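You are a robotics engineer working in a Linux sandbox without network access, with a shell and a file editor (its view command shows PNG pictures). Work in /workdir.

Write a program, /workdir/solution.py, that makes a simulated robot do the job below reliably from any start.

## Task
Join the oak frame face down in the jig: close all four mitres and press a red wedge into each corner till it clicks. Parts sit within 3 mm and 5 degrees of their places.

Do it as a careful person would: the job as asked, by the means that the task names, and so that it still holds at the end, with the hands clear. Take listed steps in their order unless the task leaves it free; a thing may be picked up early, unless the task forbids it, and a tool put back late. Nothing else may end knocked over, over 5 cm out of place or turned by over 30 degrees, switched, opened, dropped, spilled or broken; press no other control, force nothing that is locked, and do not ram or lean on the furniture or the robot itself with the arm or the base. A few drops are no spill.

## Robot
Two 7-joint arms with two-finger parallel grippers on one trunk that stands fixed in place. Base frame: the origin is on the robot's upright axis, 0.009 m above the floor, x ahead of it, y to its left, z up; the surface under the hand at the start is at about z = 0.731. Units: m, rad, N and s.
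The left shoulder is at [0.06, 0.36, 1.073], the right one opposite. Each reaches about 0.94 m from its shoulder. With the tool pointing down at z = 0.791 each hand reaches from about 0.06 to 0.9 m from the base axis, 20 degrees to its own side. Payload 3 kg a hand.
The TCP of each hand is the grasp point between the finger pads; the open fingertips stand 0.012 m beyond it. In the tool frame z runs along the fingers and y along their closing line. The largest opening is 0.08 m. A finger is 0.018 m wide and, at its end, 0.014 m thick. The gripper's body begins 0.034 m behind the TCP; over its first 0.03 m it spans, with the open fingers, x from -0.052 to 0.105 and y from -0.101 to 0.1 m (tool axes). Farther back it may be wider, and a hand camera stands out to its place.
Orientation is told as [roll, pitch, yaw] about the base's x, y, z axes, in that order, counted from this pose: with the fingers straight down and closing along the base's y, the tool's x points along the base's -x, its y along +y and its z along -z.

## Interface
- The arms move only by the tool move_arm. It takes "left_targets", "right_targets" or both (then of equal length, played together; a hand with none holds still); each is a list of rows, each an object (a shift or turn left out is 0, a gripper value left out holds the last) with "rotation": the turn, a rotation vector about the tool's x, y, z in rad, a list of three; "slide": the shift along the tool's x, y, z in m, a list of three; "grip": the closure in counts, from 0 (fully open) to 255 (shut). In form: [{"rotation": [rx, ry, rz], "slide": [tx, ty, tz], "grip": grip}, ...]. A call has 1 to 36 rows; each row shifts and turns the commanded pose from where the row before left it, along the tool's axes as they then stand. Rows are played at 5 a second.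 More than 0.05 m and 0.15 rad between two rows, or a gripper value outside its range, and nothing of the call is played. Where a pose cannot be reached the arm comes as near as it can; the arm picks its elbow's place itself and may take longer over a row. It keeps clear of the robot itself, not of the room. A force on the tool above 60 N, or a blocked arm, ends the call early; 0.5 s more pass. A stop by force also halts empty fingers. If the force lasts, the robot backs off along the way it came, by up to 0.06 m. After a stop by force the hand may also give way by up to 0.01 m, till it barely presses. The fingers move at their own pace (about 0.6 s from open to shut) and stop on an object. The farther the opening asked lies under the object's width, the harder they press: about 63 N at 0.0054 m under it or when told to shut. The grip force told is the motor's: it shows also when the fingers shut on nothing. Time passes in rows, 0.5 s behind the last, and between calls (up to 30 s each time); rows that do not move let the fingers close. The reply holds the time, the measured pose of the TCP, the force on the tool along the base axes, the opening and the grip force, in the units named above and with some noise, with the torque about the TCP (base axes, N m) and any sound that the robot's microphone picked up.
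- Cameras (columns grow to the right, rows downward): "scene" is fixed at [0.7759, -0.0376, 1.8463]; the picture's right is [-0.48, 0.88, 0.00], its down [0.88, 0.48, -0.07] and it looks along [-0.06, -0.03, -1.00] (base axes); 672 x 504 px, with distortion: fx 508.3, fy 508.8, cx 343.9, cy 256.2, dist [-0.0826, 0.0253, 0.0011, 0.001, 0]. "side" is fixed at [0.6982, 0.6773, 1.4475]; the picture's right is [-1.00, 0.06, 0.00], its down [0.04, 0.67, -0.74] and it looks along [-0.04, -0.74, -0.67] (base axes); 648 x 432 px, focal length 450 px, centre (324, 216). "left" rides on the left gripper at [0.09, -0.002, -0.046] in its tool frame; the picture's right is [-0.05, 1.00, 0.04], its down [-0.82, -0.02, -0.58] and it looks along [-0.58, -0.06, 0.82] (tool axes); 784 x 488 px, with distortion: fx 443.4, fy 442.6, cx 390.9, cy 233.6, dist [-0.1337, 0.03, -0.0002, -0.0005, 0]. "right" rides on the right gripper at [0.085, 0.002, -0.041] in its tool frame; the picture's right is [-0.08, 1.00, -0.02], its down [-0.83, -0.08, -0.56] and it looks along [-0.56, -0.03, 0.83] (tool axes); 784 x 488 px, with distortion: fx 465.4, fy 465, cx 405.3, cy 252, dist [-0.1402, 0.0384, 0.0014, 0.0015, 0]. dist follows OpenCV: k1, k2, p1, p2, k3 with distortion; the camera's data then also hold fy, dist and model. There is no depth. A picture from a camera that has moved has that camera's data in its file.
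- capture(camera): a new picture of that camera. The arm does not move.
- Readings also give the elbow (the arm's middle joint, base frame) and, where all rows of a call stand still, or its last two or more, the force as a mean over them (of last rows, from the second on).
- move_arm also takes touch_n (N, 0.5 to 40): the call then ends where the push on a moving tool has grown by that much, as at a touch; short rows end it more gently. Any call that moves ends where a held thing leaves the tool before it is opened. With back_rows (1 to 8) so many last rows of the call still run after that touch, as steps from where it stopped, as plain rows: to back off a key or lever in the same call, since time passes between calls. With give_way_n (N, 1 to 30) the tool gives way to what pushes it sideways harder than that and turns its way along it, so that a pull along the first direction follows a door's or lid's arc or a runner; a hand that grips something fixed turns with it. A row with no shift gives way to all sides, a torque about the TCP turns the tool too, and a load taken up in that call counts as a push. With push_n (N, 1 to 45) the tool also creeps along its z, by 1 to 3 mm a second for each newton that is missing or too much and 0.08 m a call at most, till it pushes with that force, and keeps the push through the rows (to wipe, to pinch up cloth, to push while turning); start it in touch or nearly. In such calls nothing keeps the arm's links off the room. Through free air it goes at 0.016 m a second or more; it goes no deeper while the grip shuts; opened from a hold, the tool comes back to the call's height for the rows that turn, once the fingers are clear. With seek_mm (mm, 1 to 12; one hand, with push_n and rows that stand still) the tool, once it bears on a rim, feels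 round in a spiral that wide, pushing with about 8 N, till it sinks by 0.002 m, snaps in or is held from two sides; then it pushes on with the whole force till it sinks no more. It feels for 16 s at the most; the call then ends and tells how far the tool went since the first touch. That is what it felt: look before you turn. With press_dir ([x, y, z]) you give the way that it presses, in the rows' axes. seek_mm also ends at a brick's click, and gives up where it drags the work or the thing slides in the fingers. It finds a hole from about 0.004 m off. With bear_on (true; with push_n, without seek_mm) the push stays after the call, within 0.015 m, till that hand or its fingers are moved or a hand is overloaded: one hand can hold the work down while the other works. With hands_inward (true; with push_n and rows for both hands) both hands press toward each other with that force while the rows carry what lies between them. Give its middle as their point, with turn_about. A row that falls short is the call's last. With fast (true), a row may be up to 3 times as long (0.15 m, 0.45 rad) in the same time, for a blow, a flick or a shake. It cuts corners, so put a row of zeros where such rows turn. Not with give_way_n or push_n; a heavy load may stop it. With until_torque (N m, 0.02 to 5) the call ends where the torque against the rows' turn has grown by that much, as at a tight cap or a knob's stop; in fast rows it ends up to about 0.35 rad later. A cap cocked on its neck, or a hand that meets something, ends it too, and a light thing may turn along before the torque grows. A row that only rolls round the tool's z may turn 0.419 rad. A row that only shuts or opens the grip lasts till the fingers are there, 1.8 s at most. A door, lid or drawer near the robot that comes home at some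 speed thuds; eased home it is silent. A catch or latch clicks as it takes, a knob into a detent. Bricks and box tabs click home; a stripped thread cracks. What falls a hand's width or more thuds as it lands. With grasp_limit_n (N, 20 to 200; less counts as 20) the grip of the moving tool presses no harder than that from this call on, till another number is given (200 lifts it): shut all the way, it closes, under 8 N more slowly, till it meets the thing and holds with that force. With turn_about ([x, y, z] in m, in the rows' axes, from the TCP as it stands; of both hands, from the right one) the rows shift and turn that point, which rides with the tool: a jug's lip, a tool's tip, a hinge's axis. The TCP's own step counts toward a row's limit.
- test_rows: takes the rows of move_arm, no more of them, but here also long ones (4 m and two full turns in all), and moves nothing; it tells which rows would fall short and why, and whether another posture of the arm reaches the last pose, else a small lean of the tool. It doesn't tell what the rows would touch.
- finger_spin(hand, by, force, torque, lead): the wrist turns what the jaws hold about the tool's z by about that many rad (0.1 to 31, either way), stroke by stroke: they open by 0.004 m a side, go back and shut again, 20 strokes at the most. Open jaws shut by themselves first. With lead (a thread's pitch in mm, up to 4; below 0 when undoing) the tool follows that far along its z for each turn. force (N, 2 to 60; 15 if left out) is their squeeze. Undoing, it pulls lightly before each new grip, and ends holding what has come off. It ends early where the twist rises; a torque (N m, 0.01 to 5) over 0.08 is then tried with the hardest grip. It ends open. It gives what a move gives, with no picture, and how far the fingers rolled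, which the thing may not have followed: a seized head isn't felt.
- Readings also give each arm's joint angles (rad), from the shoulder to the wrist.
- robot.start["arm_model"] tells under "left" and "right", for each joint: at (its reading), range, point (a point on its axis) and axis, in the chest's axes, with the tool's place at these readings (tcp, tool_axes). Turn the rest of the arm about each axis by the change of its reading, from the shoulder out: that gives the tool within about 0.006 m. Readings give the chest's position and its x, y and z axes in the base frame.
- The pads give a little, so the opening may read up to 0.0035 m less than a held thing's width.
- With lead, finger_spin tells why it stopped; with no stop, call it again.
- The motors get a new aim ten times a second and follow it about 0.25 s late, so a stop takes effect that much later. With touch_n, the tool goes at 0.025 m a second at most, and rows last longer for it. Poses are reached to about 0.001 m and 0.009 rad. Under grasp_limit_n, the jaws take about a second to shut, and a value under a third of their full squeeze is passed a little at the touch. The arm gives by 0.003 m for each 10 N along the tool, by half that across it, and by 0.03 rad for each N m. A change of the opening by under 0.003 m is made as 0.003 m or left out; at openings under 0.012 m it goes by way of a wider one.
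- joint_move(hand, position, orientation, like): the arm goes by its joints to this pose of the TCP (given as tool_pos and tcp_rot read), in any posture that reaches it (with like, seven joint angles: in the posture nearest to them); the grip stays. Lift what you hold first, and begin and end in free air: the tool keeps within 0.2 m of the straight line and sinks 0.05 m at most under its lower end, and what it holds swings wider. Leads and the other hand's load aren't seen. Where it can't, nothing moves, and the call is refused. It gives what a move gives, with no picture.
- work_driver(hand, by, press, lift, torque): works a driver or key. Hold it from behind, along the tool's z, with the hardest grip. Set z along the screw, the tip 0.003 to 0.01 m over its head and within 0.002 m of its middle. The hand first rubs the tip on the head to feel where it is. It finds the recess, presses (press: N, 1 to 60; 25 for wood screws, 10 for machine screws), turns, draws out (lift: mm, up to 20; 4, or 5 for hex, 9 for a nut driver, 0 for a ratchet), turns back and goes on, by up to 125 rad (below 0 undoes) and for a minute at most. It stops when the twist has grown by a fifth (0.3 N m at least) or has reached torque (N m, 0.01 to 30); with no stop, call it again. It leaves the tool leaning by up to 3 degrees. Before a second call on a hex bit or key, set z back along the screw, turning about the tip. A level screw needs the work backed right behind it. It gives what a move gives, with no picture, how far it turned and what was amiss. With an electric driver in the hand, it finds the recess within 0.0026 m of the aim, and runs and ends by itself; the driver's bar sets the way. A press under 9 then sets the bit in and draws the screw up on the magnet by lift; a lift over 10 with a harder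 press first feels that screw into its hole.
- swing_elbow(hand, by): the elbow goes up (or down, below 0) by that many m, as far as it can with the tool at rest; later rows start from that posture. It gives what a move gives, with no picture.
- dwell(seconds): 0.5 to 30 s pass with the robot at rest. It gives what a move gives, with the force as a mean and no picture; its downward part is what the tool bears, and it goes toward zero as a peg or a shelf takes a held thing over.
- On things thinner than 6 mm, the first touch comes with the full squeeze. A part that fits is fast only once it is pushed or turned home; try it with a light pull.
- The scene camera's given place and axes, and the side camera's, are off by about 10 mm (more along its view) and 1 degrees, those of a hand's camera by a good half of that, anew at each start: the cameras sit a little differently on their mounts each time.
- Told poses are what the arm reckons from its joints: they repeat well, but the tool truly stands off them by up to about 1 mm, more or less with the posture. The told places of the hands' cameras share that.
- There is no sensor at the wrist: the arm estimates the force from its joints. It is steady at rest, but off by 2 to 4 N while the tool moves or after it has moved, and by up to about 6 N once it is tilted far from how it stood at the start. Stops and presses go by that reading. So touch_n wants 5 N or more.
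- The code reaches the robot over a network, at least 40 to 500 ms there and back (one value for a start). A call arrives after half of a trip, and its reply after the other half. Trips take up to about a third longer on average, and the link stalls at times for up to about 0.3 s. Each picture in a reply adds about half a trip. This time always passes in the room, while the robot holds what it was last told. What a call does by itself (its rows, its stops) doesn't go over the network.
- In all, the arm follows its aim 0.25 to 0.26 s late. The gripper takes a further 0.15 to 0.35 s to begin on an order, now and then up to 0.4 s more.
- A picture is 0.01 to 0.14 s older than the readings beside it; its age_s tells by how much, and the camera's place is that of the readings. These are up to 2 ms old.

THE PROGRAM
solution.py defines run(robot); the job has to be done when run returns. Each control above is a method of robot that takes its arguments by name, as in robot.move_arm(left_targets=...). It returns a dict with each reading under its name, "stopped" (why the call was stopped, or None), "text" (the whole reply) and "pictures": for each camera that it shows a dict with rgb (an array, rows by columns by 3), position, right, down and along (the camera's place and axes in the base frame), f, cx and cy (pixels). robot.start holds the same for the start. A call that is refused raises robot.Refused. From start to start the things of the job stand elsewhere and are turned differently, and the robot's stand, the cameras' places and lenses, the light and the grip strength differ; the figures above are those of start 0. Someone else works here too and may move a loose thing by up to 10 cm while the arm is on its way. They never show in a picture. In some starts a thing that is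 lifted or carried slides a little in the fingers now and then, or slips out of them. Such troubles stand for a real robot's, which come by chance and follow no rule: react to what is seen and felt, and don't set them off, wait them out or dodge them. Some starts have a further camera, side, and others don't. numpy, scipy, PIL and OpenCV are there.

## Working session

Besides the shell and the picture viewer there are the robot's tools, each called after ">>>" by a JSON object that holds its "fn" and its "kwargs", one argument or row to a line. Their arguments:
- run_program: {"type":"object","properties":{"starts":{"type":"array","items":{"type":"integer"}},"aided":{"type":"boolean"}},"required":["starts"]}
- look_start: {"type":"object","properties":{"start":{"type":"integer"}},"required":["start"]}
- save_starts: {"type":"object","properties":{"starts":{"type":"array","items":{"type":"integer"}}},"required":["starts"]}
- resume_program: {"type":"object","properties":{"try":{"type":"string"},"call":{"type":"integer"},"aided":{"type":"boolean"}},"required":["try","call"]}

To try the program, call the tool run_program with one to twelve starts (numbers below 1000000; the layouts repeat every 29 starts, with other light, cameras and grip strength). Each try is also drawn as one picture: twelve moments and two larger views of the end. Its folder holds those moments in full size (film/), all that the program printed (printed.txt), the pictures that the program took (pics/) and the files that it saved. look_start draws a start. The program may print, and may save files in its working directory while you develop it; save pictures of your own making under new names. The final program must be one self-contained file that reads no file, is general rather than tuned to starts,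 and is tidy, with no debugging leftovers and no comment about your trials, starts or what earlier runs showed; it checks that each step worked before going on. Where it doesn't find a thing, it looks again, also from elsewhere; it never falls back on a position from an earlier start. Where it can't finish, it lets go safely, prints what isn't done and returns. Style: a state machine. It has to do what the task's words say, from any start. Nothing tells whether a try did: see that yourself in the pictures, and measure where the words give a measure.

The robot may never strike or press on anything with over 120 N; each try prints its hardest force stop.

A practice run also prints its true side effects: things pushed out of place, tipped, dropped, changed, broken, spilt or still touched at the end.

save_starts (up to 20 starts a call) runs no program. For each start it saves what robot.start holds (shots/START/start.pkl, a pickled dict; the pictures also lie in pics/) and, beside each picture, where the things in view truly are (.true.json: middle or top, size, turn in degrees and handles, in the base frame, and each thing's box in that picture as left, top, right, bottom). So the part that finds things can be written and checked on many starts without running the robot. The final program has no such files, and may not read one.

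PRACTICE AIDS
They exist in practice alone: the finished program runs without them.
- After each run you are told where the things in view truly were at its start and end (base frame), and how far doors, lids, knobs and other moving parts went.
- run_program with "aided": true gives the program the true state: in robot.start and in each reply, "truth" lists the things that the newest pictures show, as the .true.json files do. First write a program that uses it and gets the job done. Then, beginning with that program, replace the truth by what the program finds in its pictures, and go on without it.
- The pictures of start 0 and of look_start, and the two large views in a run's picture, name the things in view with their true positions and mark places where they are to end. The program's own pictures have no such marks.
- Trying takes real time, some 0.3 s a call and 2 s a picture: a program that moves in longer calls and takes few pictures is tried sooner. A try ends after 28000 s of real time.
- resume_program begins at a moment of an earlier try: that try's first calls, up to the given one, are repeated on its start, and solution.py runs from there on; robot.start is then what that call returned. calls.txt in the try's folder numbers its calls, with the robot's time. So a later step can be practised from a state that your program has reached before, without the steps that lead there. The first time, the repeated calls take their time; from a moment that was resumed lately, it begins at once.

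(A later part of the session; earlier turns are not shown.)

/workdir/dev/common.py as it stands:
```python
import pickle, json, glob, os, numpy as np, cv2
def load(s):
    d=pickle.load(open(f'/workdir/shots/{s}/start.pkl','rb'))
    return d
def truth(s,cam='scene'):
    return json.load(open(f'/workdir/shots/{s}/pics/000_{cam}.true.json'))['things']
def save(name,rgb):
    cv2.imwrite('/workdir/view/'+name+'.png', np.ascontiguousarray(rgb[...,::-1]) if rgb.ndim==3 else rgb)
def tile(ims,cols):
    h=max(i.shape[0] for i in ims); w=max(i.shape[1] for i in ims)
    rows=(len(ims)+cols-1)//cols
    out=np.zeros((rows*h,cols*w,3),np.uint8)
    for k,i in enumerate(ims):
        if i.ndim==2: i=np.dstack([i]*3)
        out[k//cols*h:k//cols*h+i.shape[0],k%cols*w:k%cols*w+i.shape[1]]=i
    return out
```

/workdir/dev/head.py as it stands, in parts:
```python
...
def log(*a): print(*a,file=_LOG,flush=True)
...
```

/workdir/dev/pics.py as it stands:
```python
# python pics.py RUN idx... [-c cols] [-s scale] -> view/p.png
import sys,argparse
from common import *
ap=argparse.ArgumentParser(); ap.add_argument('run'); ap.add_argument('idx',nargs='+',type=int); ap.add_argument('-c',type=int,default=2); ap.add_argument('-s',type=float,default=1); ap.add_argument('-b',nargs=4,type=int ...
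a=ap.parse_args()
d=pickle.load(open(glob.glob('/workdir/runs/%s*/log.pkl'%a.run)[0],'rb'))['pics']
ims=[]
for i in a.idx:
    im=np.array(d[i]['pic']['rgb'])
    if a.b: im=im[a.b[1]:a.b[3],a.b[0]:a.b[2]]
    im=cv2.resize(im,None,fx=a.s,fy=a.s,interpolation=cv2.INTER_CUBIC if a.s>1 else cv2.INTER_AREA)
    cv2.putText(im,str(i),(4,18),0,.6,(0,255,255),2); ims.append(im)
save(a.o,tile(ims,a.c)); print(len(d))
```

>>> {"fn": "run_program", "kwargs": {
  "starts": [0,3,6,8,12,19,24,26,28,45,49,52],
  "aided": true
}}

```text
start 0: the program ran to its end; ended at 143 s after 93 calls; force stops 0; side effects: none; picture: runs/011_start0/film.png
truly, at the start (base frame, m): frame jig middle [0.735, -0.061, 0.744], turned 152.0 degrees; long oak side middle [0.793, -0.421, 0.751], turned -169.0 degrees; short oak side middle [0.705, 0.183, 0.751], turned 0.0 degrees; long oak side middle [0.845, -0.284, 0.751], turned -21.0 degrees; short oak side middle [0.923, -0.418, 0.751], turned -89.0 degrees; red corner wedge middle [0.794, 0.203, 0.746], turned 85.0 degrees; red corner wedge middle [0.77, 0.314, 0.746], turned 126.0 degrees; red corner wedge middle [0.743, 0.107, 0.746], turned 45.0 degrees; red corner wedge middle [0.795, 0.29, 0.746], turned 104.0 degrees; long side board middle [0.824, -0.349, 0.736], turned 81.0 degrees; short side board middle [0.747, 0.21, 0.736], turned 81.0 degrees
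truly, at the end (base frame, m): frame jig middle [0.735, -0.061, 0.744], turned 152.0 degrees; long oak side middle [0.793, -0.421, 0.751], turned -169.0 degrees; short oak side middle [0.705, 0.183, 0.751], turned 0.0 degrees; long oak side middle [0.845, -0.284, 0.751], turned -21.0 degrees; short oak side middle [0.923, -0.418, 0.751], turned -89.0 degrees; red corner wedge middle [0.794, 0.203, 0.746], turned 85.0 degrees; red corner wedge middle [0.77, 0.314, 0.746], turned 126.0 degrees; red corner wedge middle [0.743, 0.107, 0.746], turned 45.0 degrees; red corner wedge middle [0.795, 0.29, 0.746], turned 104.0 degrees
0.6 0.8 stop survey

start 3: the program ran to its end; ended at 166 s after 93 calls; force stops 0; side effects: none; picture: runs/011_start3/film.png
truly, at the start (base frame, m): frame jig middle [0.684, 0.013, 0.754], turned 81.0 degrees; long oak side middle [0.748, 0.319, 0.76], turned 172.0 degrees; short oak side middle [0.817, -0.243, 0.76], turned 0.0 degrees; long oak side middle [0.742, 0.263, 0.76], turned -16.0 degrees; short oak side middle [0.851, -0.321, 0.76], turned 173.0 degrees; red corner wedge middle [0.713, -0.372, 0.755], turned -138.0 degrees; red corner wedge middle [0.686, -0.269, 0.755], turned 140.0 degrees; red corner wedge middle [0.664, -0.168, 0.747], turned 119.0 degrees; red corner wedge middle [0.812, -0.397, 0.747], turned 3.0 degrees; long side board middle [0.748, 0.302, 0.744], turned -88.0 degrees; short side board middle [0.786, -0.27, 0.744], turned -79.0 degrees
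truly, at the end (base frame, m): frame jig middle [0.684, 0.013, 0.754], turned 81.0 degrees; long oak side middle [0.748, 0.319, 0.76], turned 172.0 degrees; short oak side middle [0.817, -0.243, 0.76], turned 0.0 degrees; long oak side middle [0.742, 0.263, 0.76], turned -16.0 degrees; short oak side middle [0.851, -0.321, 0.76], turned 173.0 degrees; red corner wedge middle [0.713, -0.372, 0.755], turned -138.0 degrees; red corner wedge middle [0.686, -0.269, 0.755], turned 140.0 degrees; red corner wedge middle [0.664, -0.168, 0.747], turned 119.0 degrees; red corner wedge middle [0.812, -0.397, 0.747], turned 3.0 degrees; short side board middle [0.786, -0.27, 0.744], turned -79.0 degrees
-0.4 -1.0 stop survey

start 6: the program ran to its end; ended at 147 s after 91 calls; force stops 0; side effects: none; picture: runs/011_start6/film.png
truly, at the start (base frame, m): frame jig middle [0.587, -0.147, 0.756], turned 76.0 degrees; long oak side middle [0.738, 0.17, 0.764], turned 158.0 degrees; short oak side middle [0.647, 0.067, 0.764], turned 175.0 degrees; long oak side middle [0.586, -0.345, 0.764], turned -6.0 degrees; short oak side middle [0.708, 0.121, 0.764], turned -13.0 degrees; red corner wedge middle [0.692, -0.005, 0.759], turned -132.0 degrees; red corner wedge middle [0.62, 0.205, 0.759], turned -31.0 degrees; red corner wedge middle [0.548, 0.057, 0.759], turned 75.0 degrees; red corner wedge middle [0.54, -0.554, 0.753], turned -6.0 degrees; short side board middle [0.684, 0.101, 0.748], turned 72.0 degrees; long side board middle [0.606, -0.442, 0.748], turned 88.0 degrees
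truly, at the end (base frame, m): frame jig middle [0.587, -0.147, 0.756], turned 76.0 degrees; long oak side middle [0.738, 0.17, 0.764], turned 158.0 degrees; short oak side middle [0.647, 0.067, 0.764], turned 175.0 degrees; long oak side middle [0.586, -0.345, 0.764], turned -6.0 degrees; short oak side middle [0.708, 0.121, 0.764], turned -13.0 degrees; red corner wedge middle [0.692, -0.005, 0.759], turned -132.0 degrees; red corner wedge middle [0.62, 0.205, 0.759], turned -31.0 degrees; red corner wedge middle [0.548, 0.057, 0.759], turned 75.0 degrees; red corner wedge middle [0.54, -0.554, 0.753], turned -6.0 degrees; long side board middle [0.606, -0.442, 0.748], turned 88.0 degrees
-0.3 -0.8

start 8: the program ran to its end; ended at 150 s after 93 calls; force stops 0; side effects: none; picture: runs/011_start8/film.png
truly, at the start (base frame, m): frame jig middle [0.755, -0.104, 0.758], turned -82.0 degrees; long oak side middle [0.776, -0.406, 0.765], turned -158.0 degrees; short oak side middle [0.745, 0.154, 0.765], turned 12.0 degrees; long oak side middle [0.743, 0.083, 0.765], turned 10.0 degrees; short oak side middle [0.724, 0.221, 0.765], turned 31.0 degrees; red corner wedge middle [0.837, -0.258, 0.752], turned -76.0 degrees; red corner wedge middle [0.849, 0.208, 0.761], turned -139.0 degrees; red corner wedge middle [0.833, -0.481, 0.756], turned 49.0 degrees; red corner wedge middle [0.772, 0.284, 0.761], turned -155.0 degrees; long side board middle [0.796, -0.369, 0.75], turned 84.0 degrees; short side board middle [0.764, 0.196, 0.75], turned 111.0 degrees
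truly, at the end (base frame, m): frame jig middle [0.755, -0.104, 0.758], turned -82.0 degrees; long oak side middle [0.776, -0.406, 0.765], turned -158.0 degrees; short oak side middle [0.745, 0.154, 0.765], turned 12.0 degrees; long oak side middle [0.743, 0.083, 0.765], turned 10.0 degrees; short oak side middle [0.724, 0.221, 0.765], turned 31.0 degrees; red corner wedge middle [0.837, -0.258, 0.752], turned -76.0 degrees; red corner wedge middle [0.849, 0.208, 0.761], turned -139.0 degrees; red corner wedge middle [0.833, -0.481, 0.756], turned 49.0 degrees; red corner wedge middle [0.772, 0.284, 0.761], turned -155.0 degrees
0.1 -0.4

start 12: the program ran to its end; ended at 144 s after 93 calls; force stops 0; side effects: none; picture: runs/011_start12/film.png
truly, at the start (base frame, m): frame jig middle [0.652, -0.022, 0.756], turned -91.0 degrees; long oak side middle [0.674, 0.326, 0.763], turned 78.0 degrees; short oak side middle [0.773, -0.229, 0.762], turned 174.0 degrees; long oak side middle [0.538, 0.186, 0.763], turned 46.0 degrees; short oak side middle [0.79, -0.346, 0.762], turned 143.0 degrees; red corner wedge middle [0.772, -0.187, 0.758], turned 52.0 degrees; red corner wedge middle [0.658, -0.219, 0.758], turned 86.0 degrees; red corner wedge middle [0.696, -0.294, 0.758], turned 141.0 degrees; red corner wedge middle [0.667, -0.407, 0.749], turned -59.0 degrees; long side board middle [0.673, 0.264, 0.748], turned 84.0 degrees; short side board middle [0.74, -0.289, 0.747], turned -93.0 degrees
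truly, at the end (base frame, m): frame jig middle [0.652, -0.022, 0.756], turned -91.0 degrees; long oak side middle [0.674, 0.326, 0.763], turned 78.0 degrees; short oak side middle [0.773, -0.229, 0.762], turned 174.0 degrees; long oak side middle [0.538, 0.186, 0.763], turned 46.0 degrees; short oak side middle [0.79, -0.346, 0.762], turned 143.0 degrees; red corner wedge middle [0.772, -0.187, 0.758], turned 52.0 degrees; red corner wedge middle [0.658, -0.219, 0.758], turned 86.0 degrees; red corner wedge middle [0.696, -0.294, 0.758], turned 141.0 degrees; red corner wedge middle [0.667, -0.407, 0.749], turned -59.0 degrees
0.4 -0.3

start 19: the program ran to its end; ended at 138 s after 93 calls; force stops 0; side effects: none; picture: runs/011_start19/film.png
truly, at the start (base frame, m): frame jig middle [0.707, -0.041, 0.749], turned -93.0 degrees; long oak side middle [0.57, 0.254, 0.756], turned -165.0 degrees; short oak side middle [0.798, -0.319, 0.755], turned 6.0 degrees; long oak side middle [0.596, 0.171, 0.756], turned -169.0 degrees; short oak side middle [0.792, -0.4, 0.755], turned -26.0 degrees; red corner wedge middle [0.837, -0.218, 0.742], turned 49.0 degrees; red corner wedge middle [0.653, -0.366, 0.75], turned -34.0 degrees; red corner wedge middle [0.764, -0.213, 0.742], turned -127.0 degrees; red corner wedge middle [0.66, -0.294, 0.75], turned 57.0 degrees; long side board middle [0.605, 0.224, 0.74], turned -78.0 degrees; short side board middle [0.748, -0.369, 0.739], turned -92.0 degrees
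truly, at the end (base frame, m): frame jig middle [0.707, -0.041, 0.749], turned -93.0 degrees; long oak side middle [0.57, 0.254, 0.756], turned -165.0 degrees; short oak side middle [0.798, -0.319, 0.755], turned 6.0 degrees; long oak side middle [0.596, 0.171, 0.756], turned -169.0 degrees; short oak side middle [0.792, -0.4, 0.755], turned -26.0 degrees; red corner wedge middle [0.837, -0.218, 0.742], turned 49.0 degrees; red corner wedge middle [0.653, -0.366, 0.75], turned -34.0 degrees; red corner wedge middle [0.764, -0.213, 0.742], turned -127.0 degrees; red corner wedge middle [0.66, -0.294, 0.75], turned 57.0 degrees; long side board middle [0.605, 0.224, 0.74], turned -78.0 degrees
0.1 -0.1 stop survey stop survey

start 24: the program ran to its end; ended at 157 s after 89 calls; force stops 0; side effects: none; picture: runs/011_start24/film.png
truly, at the start (base frame, m): frame jig middle [0.622, -0.203, 0.752], turned -167.0 degrees; long oak side middle [0.858, 0.165, 0.757], turned -171.0 degrees; short oak side middle [0.599, 0.077, 0.76], turned 178.0 degrees; long oak side middle [0.69, -0.448, 0.759], turned -11.0 degrees; short oak side middle [0.632, 0.164, 0.76], turned 176.0 degrees; red corner wedge middle [0.654, -0.598, 0.746], turned 26.0 degrees; red corner wedge middle [0.672, 0.205, 0.755], turned -78.0 degrees; red corner wedge middle [0.737, 0.084, 0.755], turned 27.0 degrees; red corner wedge middle [0.628, 0.223, 0.755], turned -77.0 degrees; short side board middle [0.664, 0.106, 0.744], turned 67.0 degrees; long side board middle [0.674, -0.481, 0.744], turned 75.0 degrees
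truly, at the end (base frame, m): frame jig middle [0.622, -0.203, 0.752], turned -167.0 degrees; long oak side middle [0.858, 0.165, 0.757], turned -171.0 degrees; short oak side middle [0.599, 0.077, 0.76], turned 178.0 degrees; long oak side middle [0.69, -0.448, 0.759], turned -11.0 degrees; short oak side middle [0.632, 0.164, 0.76], turned 176.0 degrees; red corner wedge middle [0.654, -0.598, 0.746], turned 26.0 degrees; red corner wedge middle [0.672, 0.205, 0.755], turned -78.0 degrees; red corner wedge middle [0.737, 0.084, 0.755], turned 27.0 degrees; red corner wedge middle [0.628, 0.223, 0.755], turned -77.0 degrees; long side board middle [0.674, -0.481, 0.744], turned 75.0 degrees
-0.6 -0.2

start 26: the program ran to its end; ended at 150 s after 91 calls; force stops 0; side effects: none; picture: runs/011_start26/film.png
truly, at the start (base frame, m): frame jig middle [0.707, -0.135, 0.76], turned -173.0 degrees; long oak side middle [0.711, -0.502, 0.768], turned 11.0 degrees; short oak side middle [0.8, -0.313, 0.758], turned 5.0 degrees; long oak side middle [0.697, -0.408, 0.768], turned 8.0 degrees; short oak side middle [0.688, 0.234, 0.768], turned 171.0 degrees; red corner wedge middle [0.658, 0.284, 0.763], turned 40.0 degrees; red corner wedge middle [0.827, 0.17, 0.763], turned 176.0 degrees; red corner wedge middle [0.59, 0.186, 0.763], turned 177.0 degrees; red corner wedge middle [0.68, 0.102, 0.763], turned 80.0 degrees; short side board middle [0.691, 0.168, 0.752], turned 51.0 degrees; long side board middle [0.709, -0.437, 0.752], turned 96.0 degrees
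truly, at the end (base frame, m): frame jig middle [0.707, -0.135, 0.76], turned -173.0 degrees; long oak side middle [0.711, -0.502, 0.768], turned 11.0 degrees; short oak side middle [0.8, -0.313, 0.758], turned 5.0 degrees; long oak side middle [0.697, -0.408, 0.768], turned 8.0 degrees; short oak side middle [0.688, 0.234, 0.768], turned 171.0 degrees; red corner wedge middle [0.658, 0.284, 0.763], turned 40.0 degrees; red corner wedge middle [0.827, 0.17, 0.763], turned 176.0 degrees; red corner wedge middle [0.59, 0.186, 0.763], turned 177.0 degrees; red corner wedge middle [0.68, 0.102, 0.763], turned 80.0 degrees
0.3 0.5

start 28: the program ran to its end; ended at 155 s after 91 calls; force stops 0; side effects: none; picture: runs/011_start28/film.png
truly, at the start (base frame, m): frame jig middle [0.774, -0.084, 0.757], turned -85.0 degrees; long oak side middle [0.877, -0.399, 0.764], turned -36.0 degrees; short oak side middle [0.807, -0.312, 0.764], turned -171.0 degrees; long oak side middle [0.814, 0.106, 0.763], turned -2.0 degrees; short oak side middle [0.842, 0.251, 0.764], turned -7.0 degrees; red corner wedge middle [0.697, -0.42, 0.76], turned -134.0 degrees; red corner wedge middle [0.748, -0.361, 0.76], turned 166.0 degrees; red corner wedge middle [0.759, -0.454, 0.76], turned -41.0 degrees; red corner wedge middle [0.677, -0.289, 0.76], turned 51.0 degrees; long side board middle [0.825, 0.214, 0.748], turned -106.0 degrees
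truly, at the end (base frame, m): frame jig middle [0.774, -0.084, 0.757], turned -85.0 degrees; long oak side middle [0.877, -0.399, 0.764], turned -36.0 degrees; short oak side middle [0.807, -0.312, 0.764], turned -171.0 degrees; long oak side middle [0.814, 0.106, 0.763], turned -2.0 degrees; short oak side middle [0.842, 0.251, 0.764], turned -7.0 degrees; red corner wedge middle [0.697, -0.42, 0.76], turned -134.0 degrees; red corner wedge middle [0.748, -0.361, 0.76], turned 166.0 degrees; red corner wedge middle [0.759, -0.454, 0.76], turned -41.0 degrees; red corner wedge middle [0.677, -0.289, 0.76], turned 51.0 degrees
-0.5 0.0 stop ('long side', (np.float64(0.877), np.float64(-0.399), np.float64(0.764)))

start 45: the program ran to its end; ended at 140 s after 91 calls; force stops 0; side effects: none; picture: runs/011_start45/film.png
truly, at the start (base frame, m): frame jig middle [0.571, -0.202, 0.744], turned 13.0 degrees; long oak side middle [0.73, -0.482, 0.752], turned -25.0 degrees; short oak side middle [0.737, -0.409, 0.752], turned 1.0 degrees; long oak side middle [0.614, 0.09, 0.752], turned 155.0 degrees; short oak side middle [0.71, 0.179, 0.752], turned -7.0 degrees; red corner wedge middle [0.767, 0.04, 0.747], turned -121.0 degrees; red corner wedge middle [0.73, -0.579, 0.737], turned 29.0 degrees; red corner wedge middle [0.822, 0.102, 0.747], turned 45.0 degrees; red corner wedge middle [0.573, -0.565, 0.747], turned 120.0 degrees; short side board middle [0.721, 0.104, 0.735], turned 62.0 degrees; long side board middle [0.676, -0.473, 0.735], turned 109.0 degrees
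truly, at the end (base frame, m): frame jig middle [0.571, -0.202, 0.744], turned 13.0 degrees; long oak side middle [0.73, -0.482, 0.752], turned -25.0 degrees; short oak side middle [0.737, -0.409, 0.752], turned 1.0 degrees; long oak side middle [0.614, 0.09, 0.752], turned 155.0 degrees; short oak side middle [0.71, 0.179, 0.752], turned -7.0 degrees; red corner wedge middle [0.767, 0.04, 0.747], turned -121.0 degrees; red corner wedge middle [0.73, -0.579, 0.737], turned 29.0 degrees; red corner wedge middle [0.822, 0.102, 0.747], turned 45.0 degrees; red corner wedge middle [0.573, -0.565, 0.747], turned 120.0 degrees; long side board middle [0.676, -0.473, 0.735], turned 109.0 degrees
0.1 0.3

start 49: the program ran to its end; ended at 144 s after 91 calls; force stops 0; side effects: none; picture: runs/011_start49/film.png
truly, at the start (base frame, m): frame jig middle [0.711, -0.118, 0.757], turned -16.0 degrees; long oak side middle [0.781, 0.258, 0.764], turned 1.0 degrees; short oak side middle [0.738, -0.366, 0.764], turned -169.0 degrees; long oak side middle [0.748, 0.193, 0.764], turned -176.0 degrees; short oak side middle [0.686, -0.5, 0.764], turned -76.0 degrees; red corner wedge middle [0.702, -0.307, 0.759], turned -98.0 degrees; red corner wedge middle [0.639, -0.313, 0.759], turned -161.0 degrees; red corner wedge middle [0.76, -0.427, 0.759], turned -66.0 degrees; red corner wedge middle [0.569, -0.458, 0.759], turned -17.0 degrees; short side board middle [0.698, -0.401, 0.749], turned -102.0 degrees
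truly, at the end (base frame, m): frame jig middle [0.711, -0.118, 0.757], turned -16.0 degrees; long oak side middle [0.781, 0.258, 0.764], turned 1.0 degrees; short oak side middle [0.738, -0.366, 0.764], turned -169.0 degrees; long oak side middle [0.748, 0.193, 0.764], turned -176.0 degrees; short oak side middle [0.686, -0.5, 0.764], turned -76.0 degrees; red corner wedge middle [0.702, -0.307, 0.759], turned -98.0 degrees; red corner wedge middle [0.639, -0.313, 0.759], turned -161.0 degrees; red corner wedge middle [0.76, -0.427, 0.759], turned -66.0 degrees; red corner wedge middle [0.569, -0.458, 0.759], turned -17.0 degrees; short side board middle [0.698, -0.401, 0.749], turned -102.0 degrees
0.3 0.5 stop survey stop survey

start 52: the program ran to its end; ended at 149 s after 93 calls; force stops 0; side effects: none; picture: runs/011_start52/film.png
truly, at the start (base frame, m): frame jig middle [0.644, -0.173, 0.744], turned -24.0 degrees; long oak side middle [0.783, 0.209, 0.75], turned -17.0 degrees; short oak side middle [0.715, 0.17, 0.75], turned 19.0 degrees; long oak side middle [0.699, -0.515, 0.75], turned -143.0 degrees; short oak side middle [0.741, 0.069, 0.75], turned -179.0 degrees; red corner wedge middle [0.616, 0.116, 0.746], turned -65.0 degrees; red corner wedge middle [0.555, 0.213, 0.746], turned -115.0 degrees; red corner wedge middle [0.544, 0.167, 0.746], turned -89.0 degrees; red corner wedge middle [0.636, 0.068, 0.746], turned 121.0 degrees; short side board middle [0.666, 0.153, 0.736], turned -111.0 degrees; long side board middle [0.665, -0.464, 0.736], turned -69.0 degrees
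truly, at the end (base frame, m): frame jig middle [0.644, -0.173, 0.744], turned -24.0 degrees; long oak side middle [0.783, 0.209, 0.75], turned -17.0 degrees; short oak side middle [0.715, 0.17, 0.75], turned 19.0 degrees; long oak side middle [0.699, -0.515, 0.75], turned -143.0 degrees; short oak side middle [0.741, 0.069, 0.75], turned -179.0 degrees; red corner wedge middle [0.616, 0.116, 0.746], turned -65.0 degrees; red corner wedge middle [0.555, 0.213, 0.746], turned -115.0 degrees; red corner wedge middle [0.544, 0.167, 0.746], turned -89.0 degrees; red corner wedge middle [0.636, 0.068, 0.746], turned 121.0 degrees; long side board middle [0.665, -0.464, 0.736], turned -69.0 degrees
0.1 -0.1
```

```bash
cd /workdir; grep -h -B2 "out of reach" runs/011_*/log.txt | grep -v capture | sed 's/F \[.*gap [0-9.]* 0N//' | cut -c1-300; grep -h calib runs/011_*/log.txt | awk '{printf "%s/%.2f ",$2,$NF}'; cd dev; python - <<'E'
from lib import *
ims=[]
for s in (3,8,12,26):
    d=pickle.load(open(f'../runs/011_start{s}/log.pkl','rb'))
    I=[i for i,t in d['tags'].items() if t=='survey']
    for i in (0,I[1],I[4]): ims.append(cv2.resize(np.array(d['pics'][i]['pic']['rgb']),None,fx=.66,fy=.66,interpolation=cv2.INTER_AREA))
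save('a',tile(ims,3))
E
```

```text
  #65 t=119.0 move r 8  p [ 858.2 -367.7 1064.8] r [ -0.4   45.72 157.22]   
  #67 t=122.0 move r 8  p [ 862.9 -441.2  939.1] r [  0.4   28.71 178.99]   {'right hand out of reach, approached as far as the arm can': 'row 6 (row 6: joint 1, 7 at its end (1 is at the shoulder); short by 0.005 m and 0.017 rad)'}
1292/0.14 1391/0.11 887/0.20 1414/0.14 1336/0.10 1397/0.13 930/0.15 956/0.16 1112/0.17 1405/0.12 911/0.12 1313/0.13 140/0.07 1320/0.11 1366/0.18 1021/0.10 1111/0.13 1424/0.13 1437/0.14 1429/0.16 1415/0.10 840/0.27 851/0.12 1405/0.12 
```

View /workdir/view/a.png

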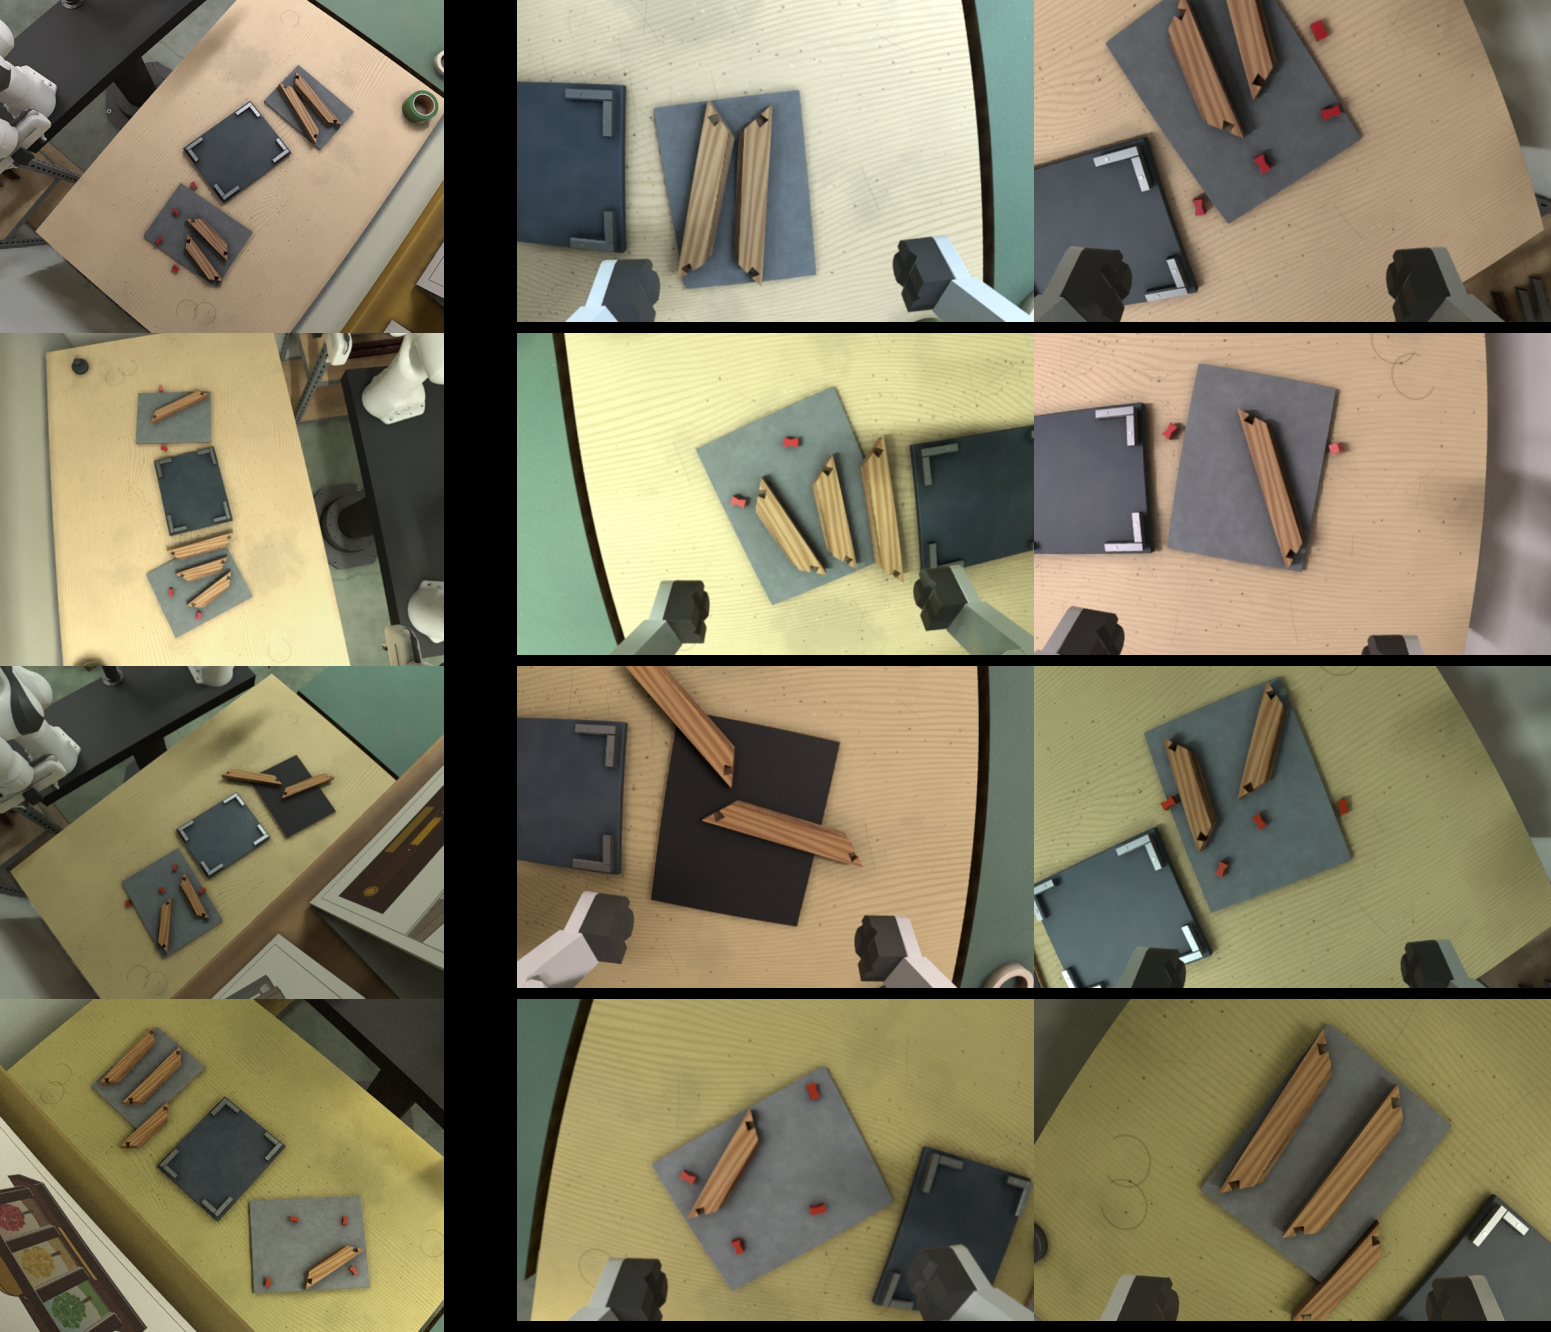

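```bash
cd /workdir; for s in 0 3 19 49; do grep -m1 -B2 "stopped in" runs/011_start$s/log.txt | grep -v capture | sed 's/F \[.*gap [0-9.]* 0N//' | cut -c1-420; done; grep -h -E "\{" runs/011_*/log.txt | sed 's/.*0N//' | cut -c1-200 | sort | uniq -c | sort -rn | head; cd dev;  python pics.py 011_start24 1 2 3 4 5 6 7 8 -c 4 -s .4
```

```text
  #77 t=120.1 move r 6  p [ 735.3 -388.4 1068.1] r [ -0.29  28.59 179.79]   
  #79 t=122.2 move r 6  p [ 757.5 -388.  1070.6] r [ -0.29  28.59 179.68]  stopped in row 2 (right hand): the arm was blocked; the commanded pose is now the measured one {'the right forearm leant on something, up to 32 N': '', 'stops so far': 1}
  #63 t=126.3 move r 13  p [ 586.7 -289.9 1073.2] r [  0.11  28.53 157.39]   
  #65 t=128.5 move r 6  p [ 703.7 -288.4 1075.3] r [  0.57  28.42 157.56]  stopped in row 5 (right hand): the arm was blocked; the commanded pose is now the measured one {'the right forearm leant on something, up to 63 N': '', 'stops so far': 1}
  #61 t=98.3 move r 6  p [663.3  -5.3 983.8] r [   0.11   28.76 -157.68]   
  #63 t=101.5 move r 12  p [ 599.6 -252.4 1035.5] r [   0.23   28.53 -172.23]  stopped in row 9 (right hand): the arm was blocked (forearm on something outside); the commanded pose is now the measured one {'the right forearm leant on something, up to 74 N': '', 'hardest press of base, trunk or arm so far': '31 N', 'stops so far': 1}
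  #59 t=101.4 move r 6  p [670.1 -45.6 996.9] r [  -0.11   28.59 -157.62]   
  #61 t=103.7 move r 12  p [ 631.1 -227.8 1035.5] r [  -0.23   28.3  -168.28]  stopped in row 7 (right hand): the arm was blocked; the commanded pose is now the measured one {'the right upper arm leant on something, up to 40 N': '', 'stops so far': 1}
     19   {'stops so far': 1}
     14   {'hardest press of base, trunk or arm so far': '93 N', 'stops so far': 2}
     14   {'hardest press of base, trunk or arm so far': '106 N', 'stops so far': 2}
      1  stopped in row 9 (right hand): the arm was blocked (forearm on something outside); the commanded pose is now the measured one {'the right forearm leant on something, up to 74 N': '', 'hardest press o
      1  stopped in row 7 (right hand): the arm was blocked; the commanded pose is now the measured one {'the right upper arm leant on something, up to 40 N': '', 'stops so far': 1}
      1  stopped in row 5 (right hand): the arm was blocked; the commanded pose is now the measured one {'the right forearm leant on something, up to 63 N': '', 'stops so far': 1}
      1  stopped in row 4 (right hand): the arm was blocked (forearm on something outside); the commanded pose is now the measured one {'the right forearm leant on something, up to 98 N': '', 'hardest press o
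      1  stopped in row 2 (right hand): the arm was blocked; the commanded pose is now the measured one {'the right forearm leant on something, up to 32 N': '', 'stops so far': 1}
      1  stopped in row 2 (right hand): the arm was blocked (upper arm on something outside); the commanded pose is now the measured one {'the right upper arm leant on something, up to 108 N': '', 'hardest pr
      1  stopped in row 12 (right hand): the arm was blocked; the commanded pose is now the measured one {'the right forearm leant on something, up to 44 N': '', 'stops so far': 2}
43
```

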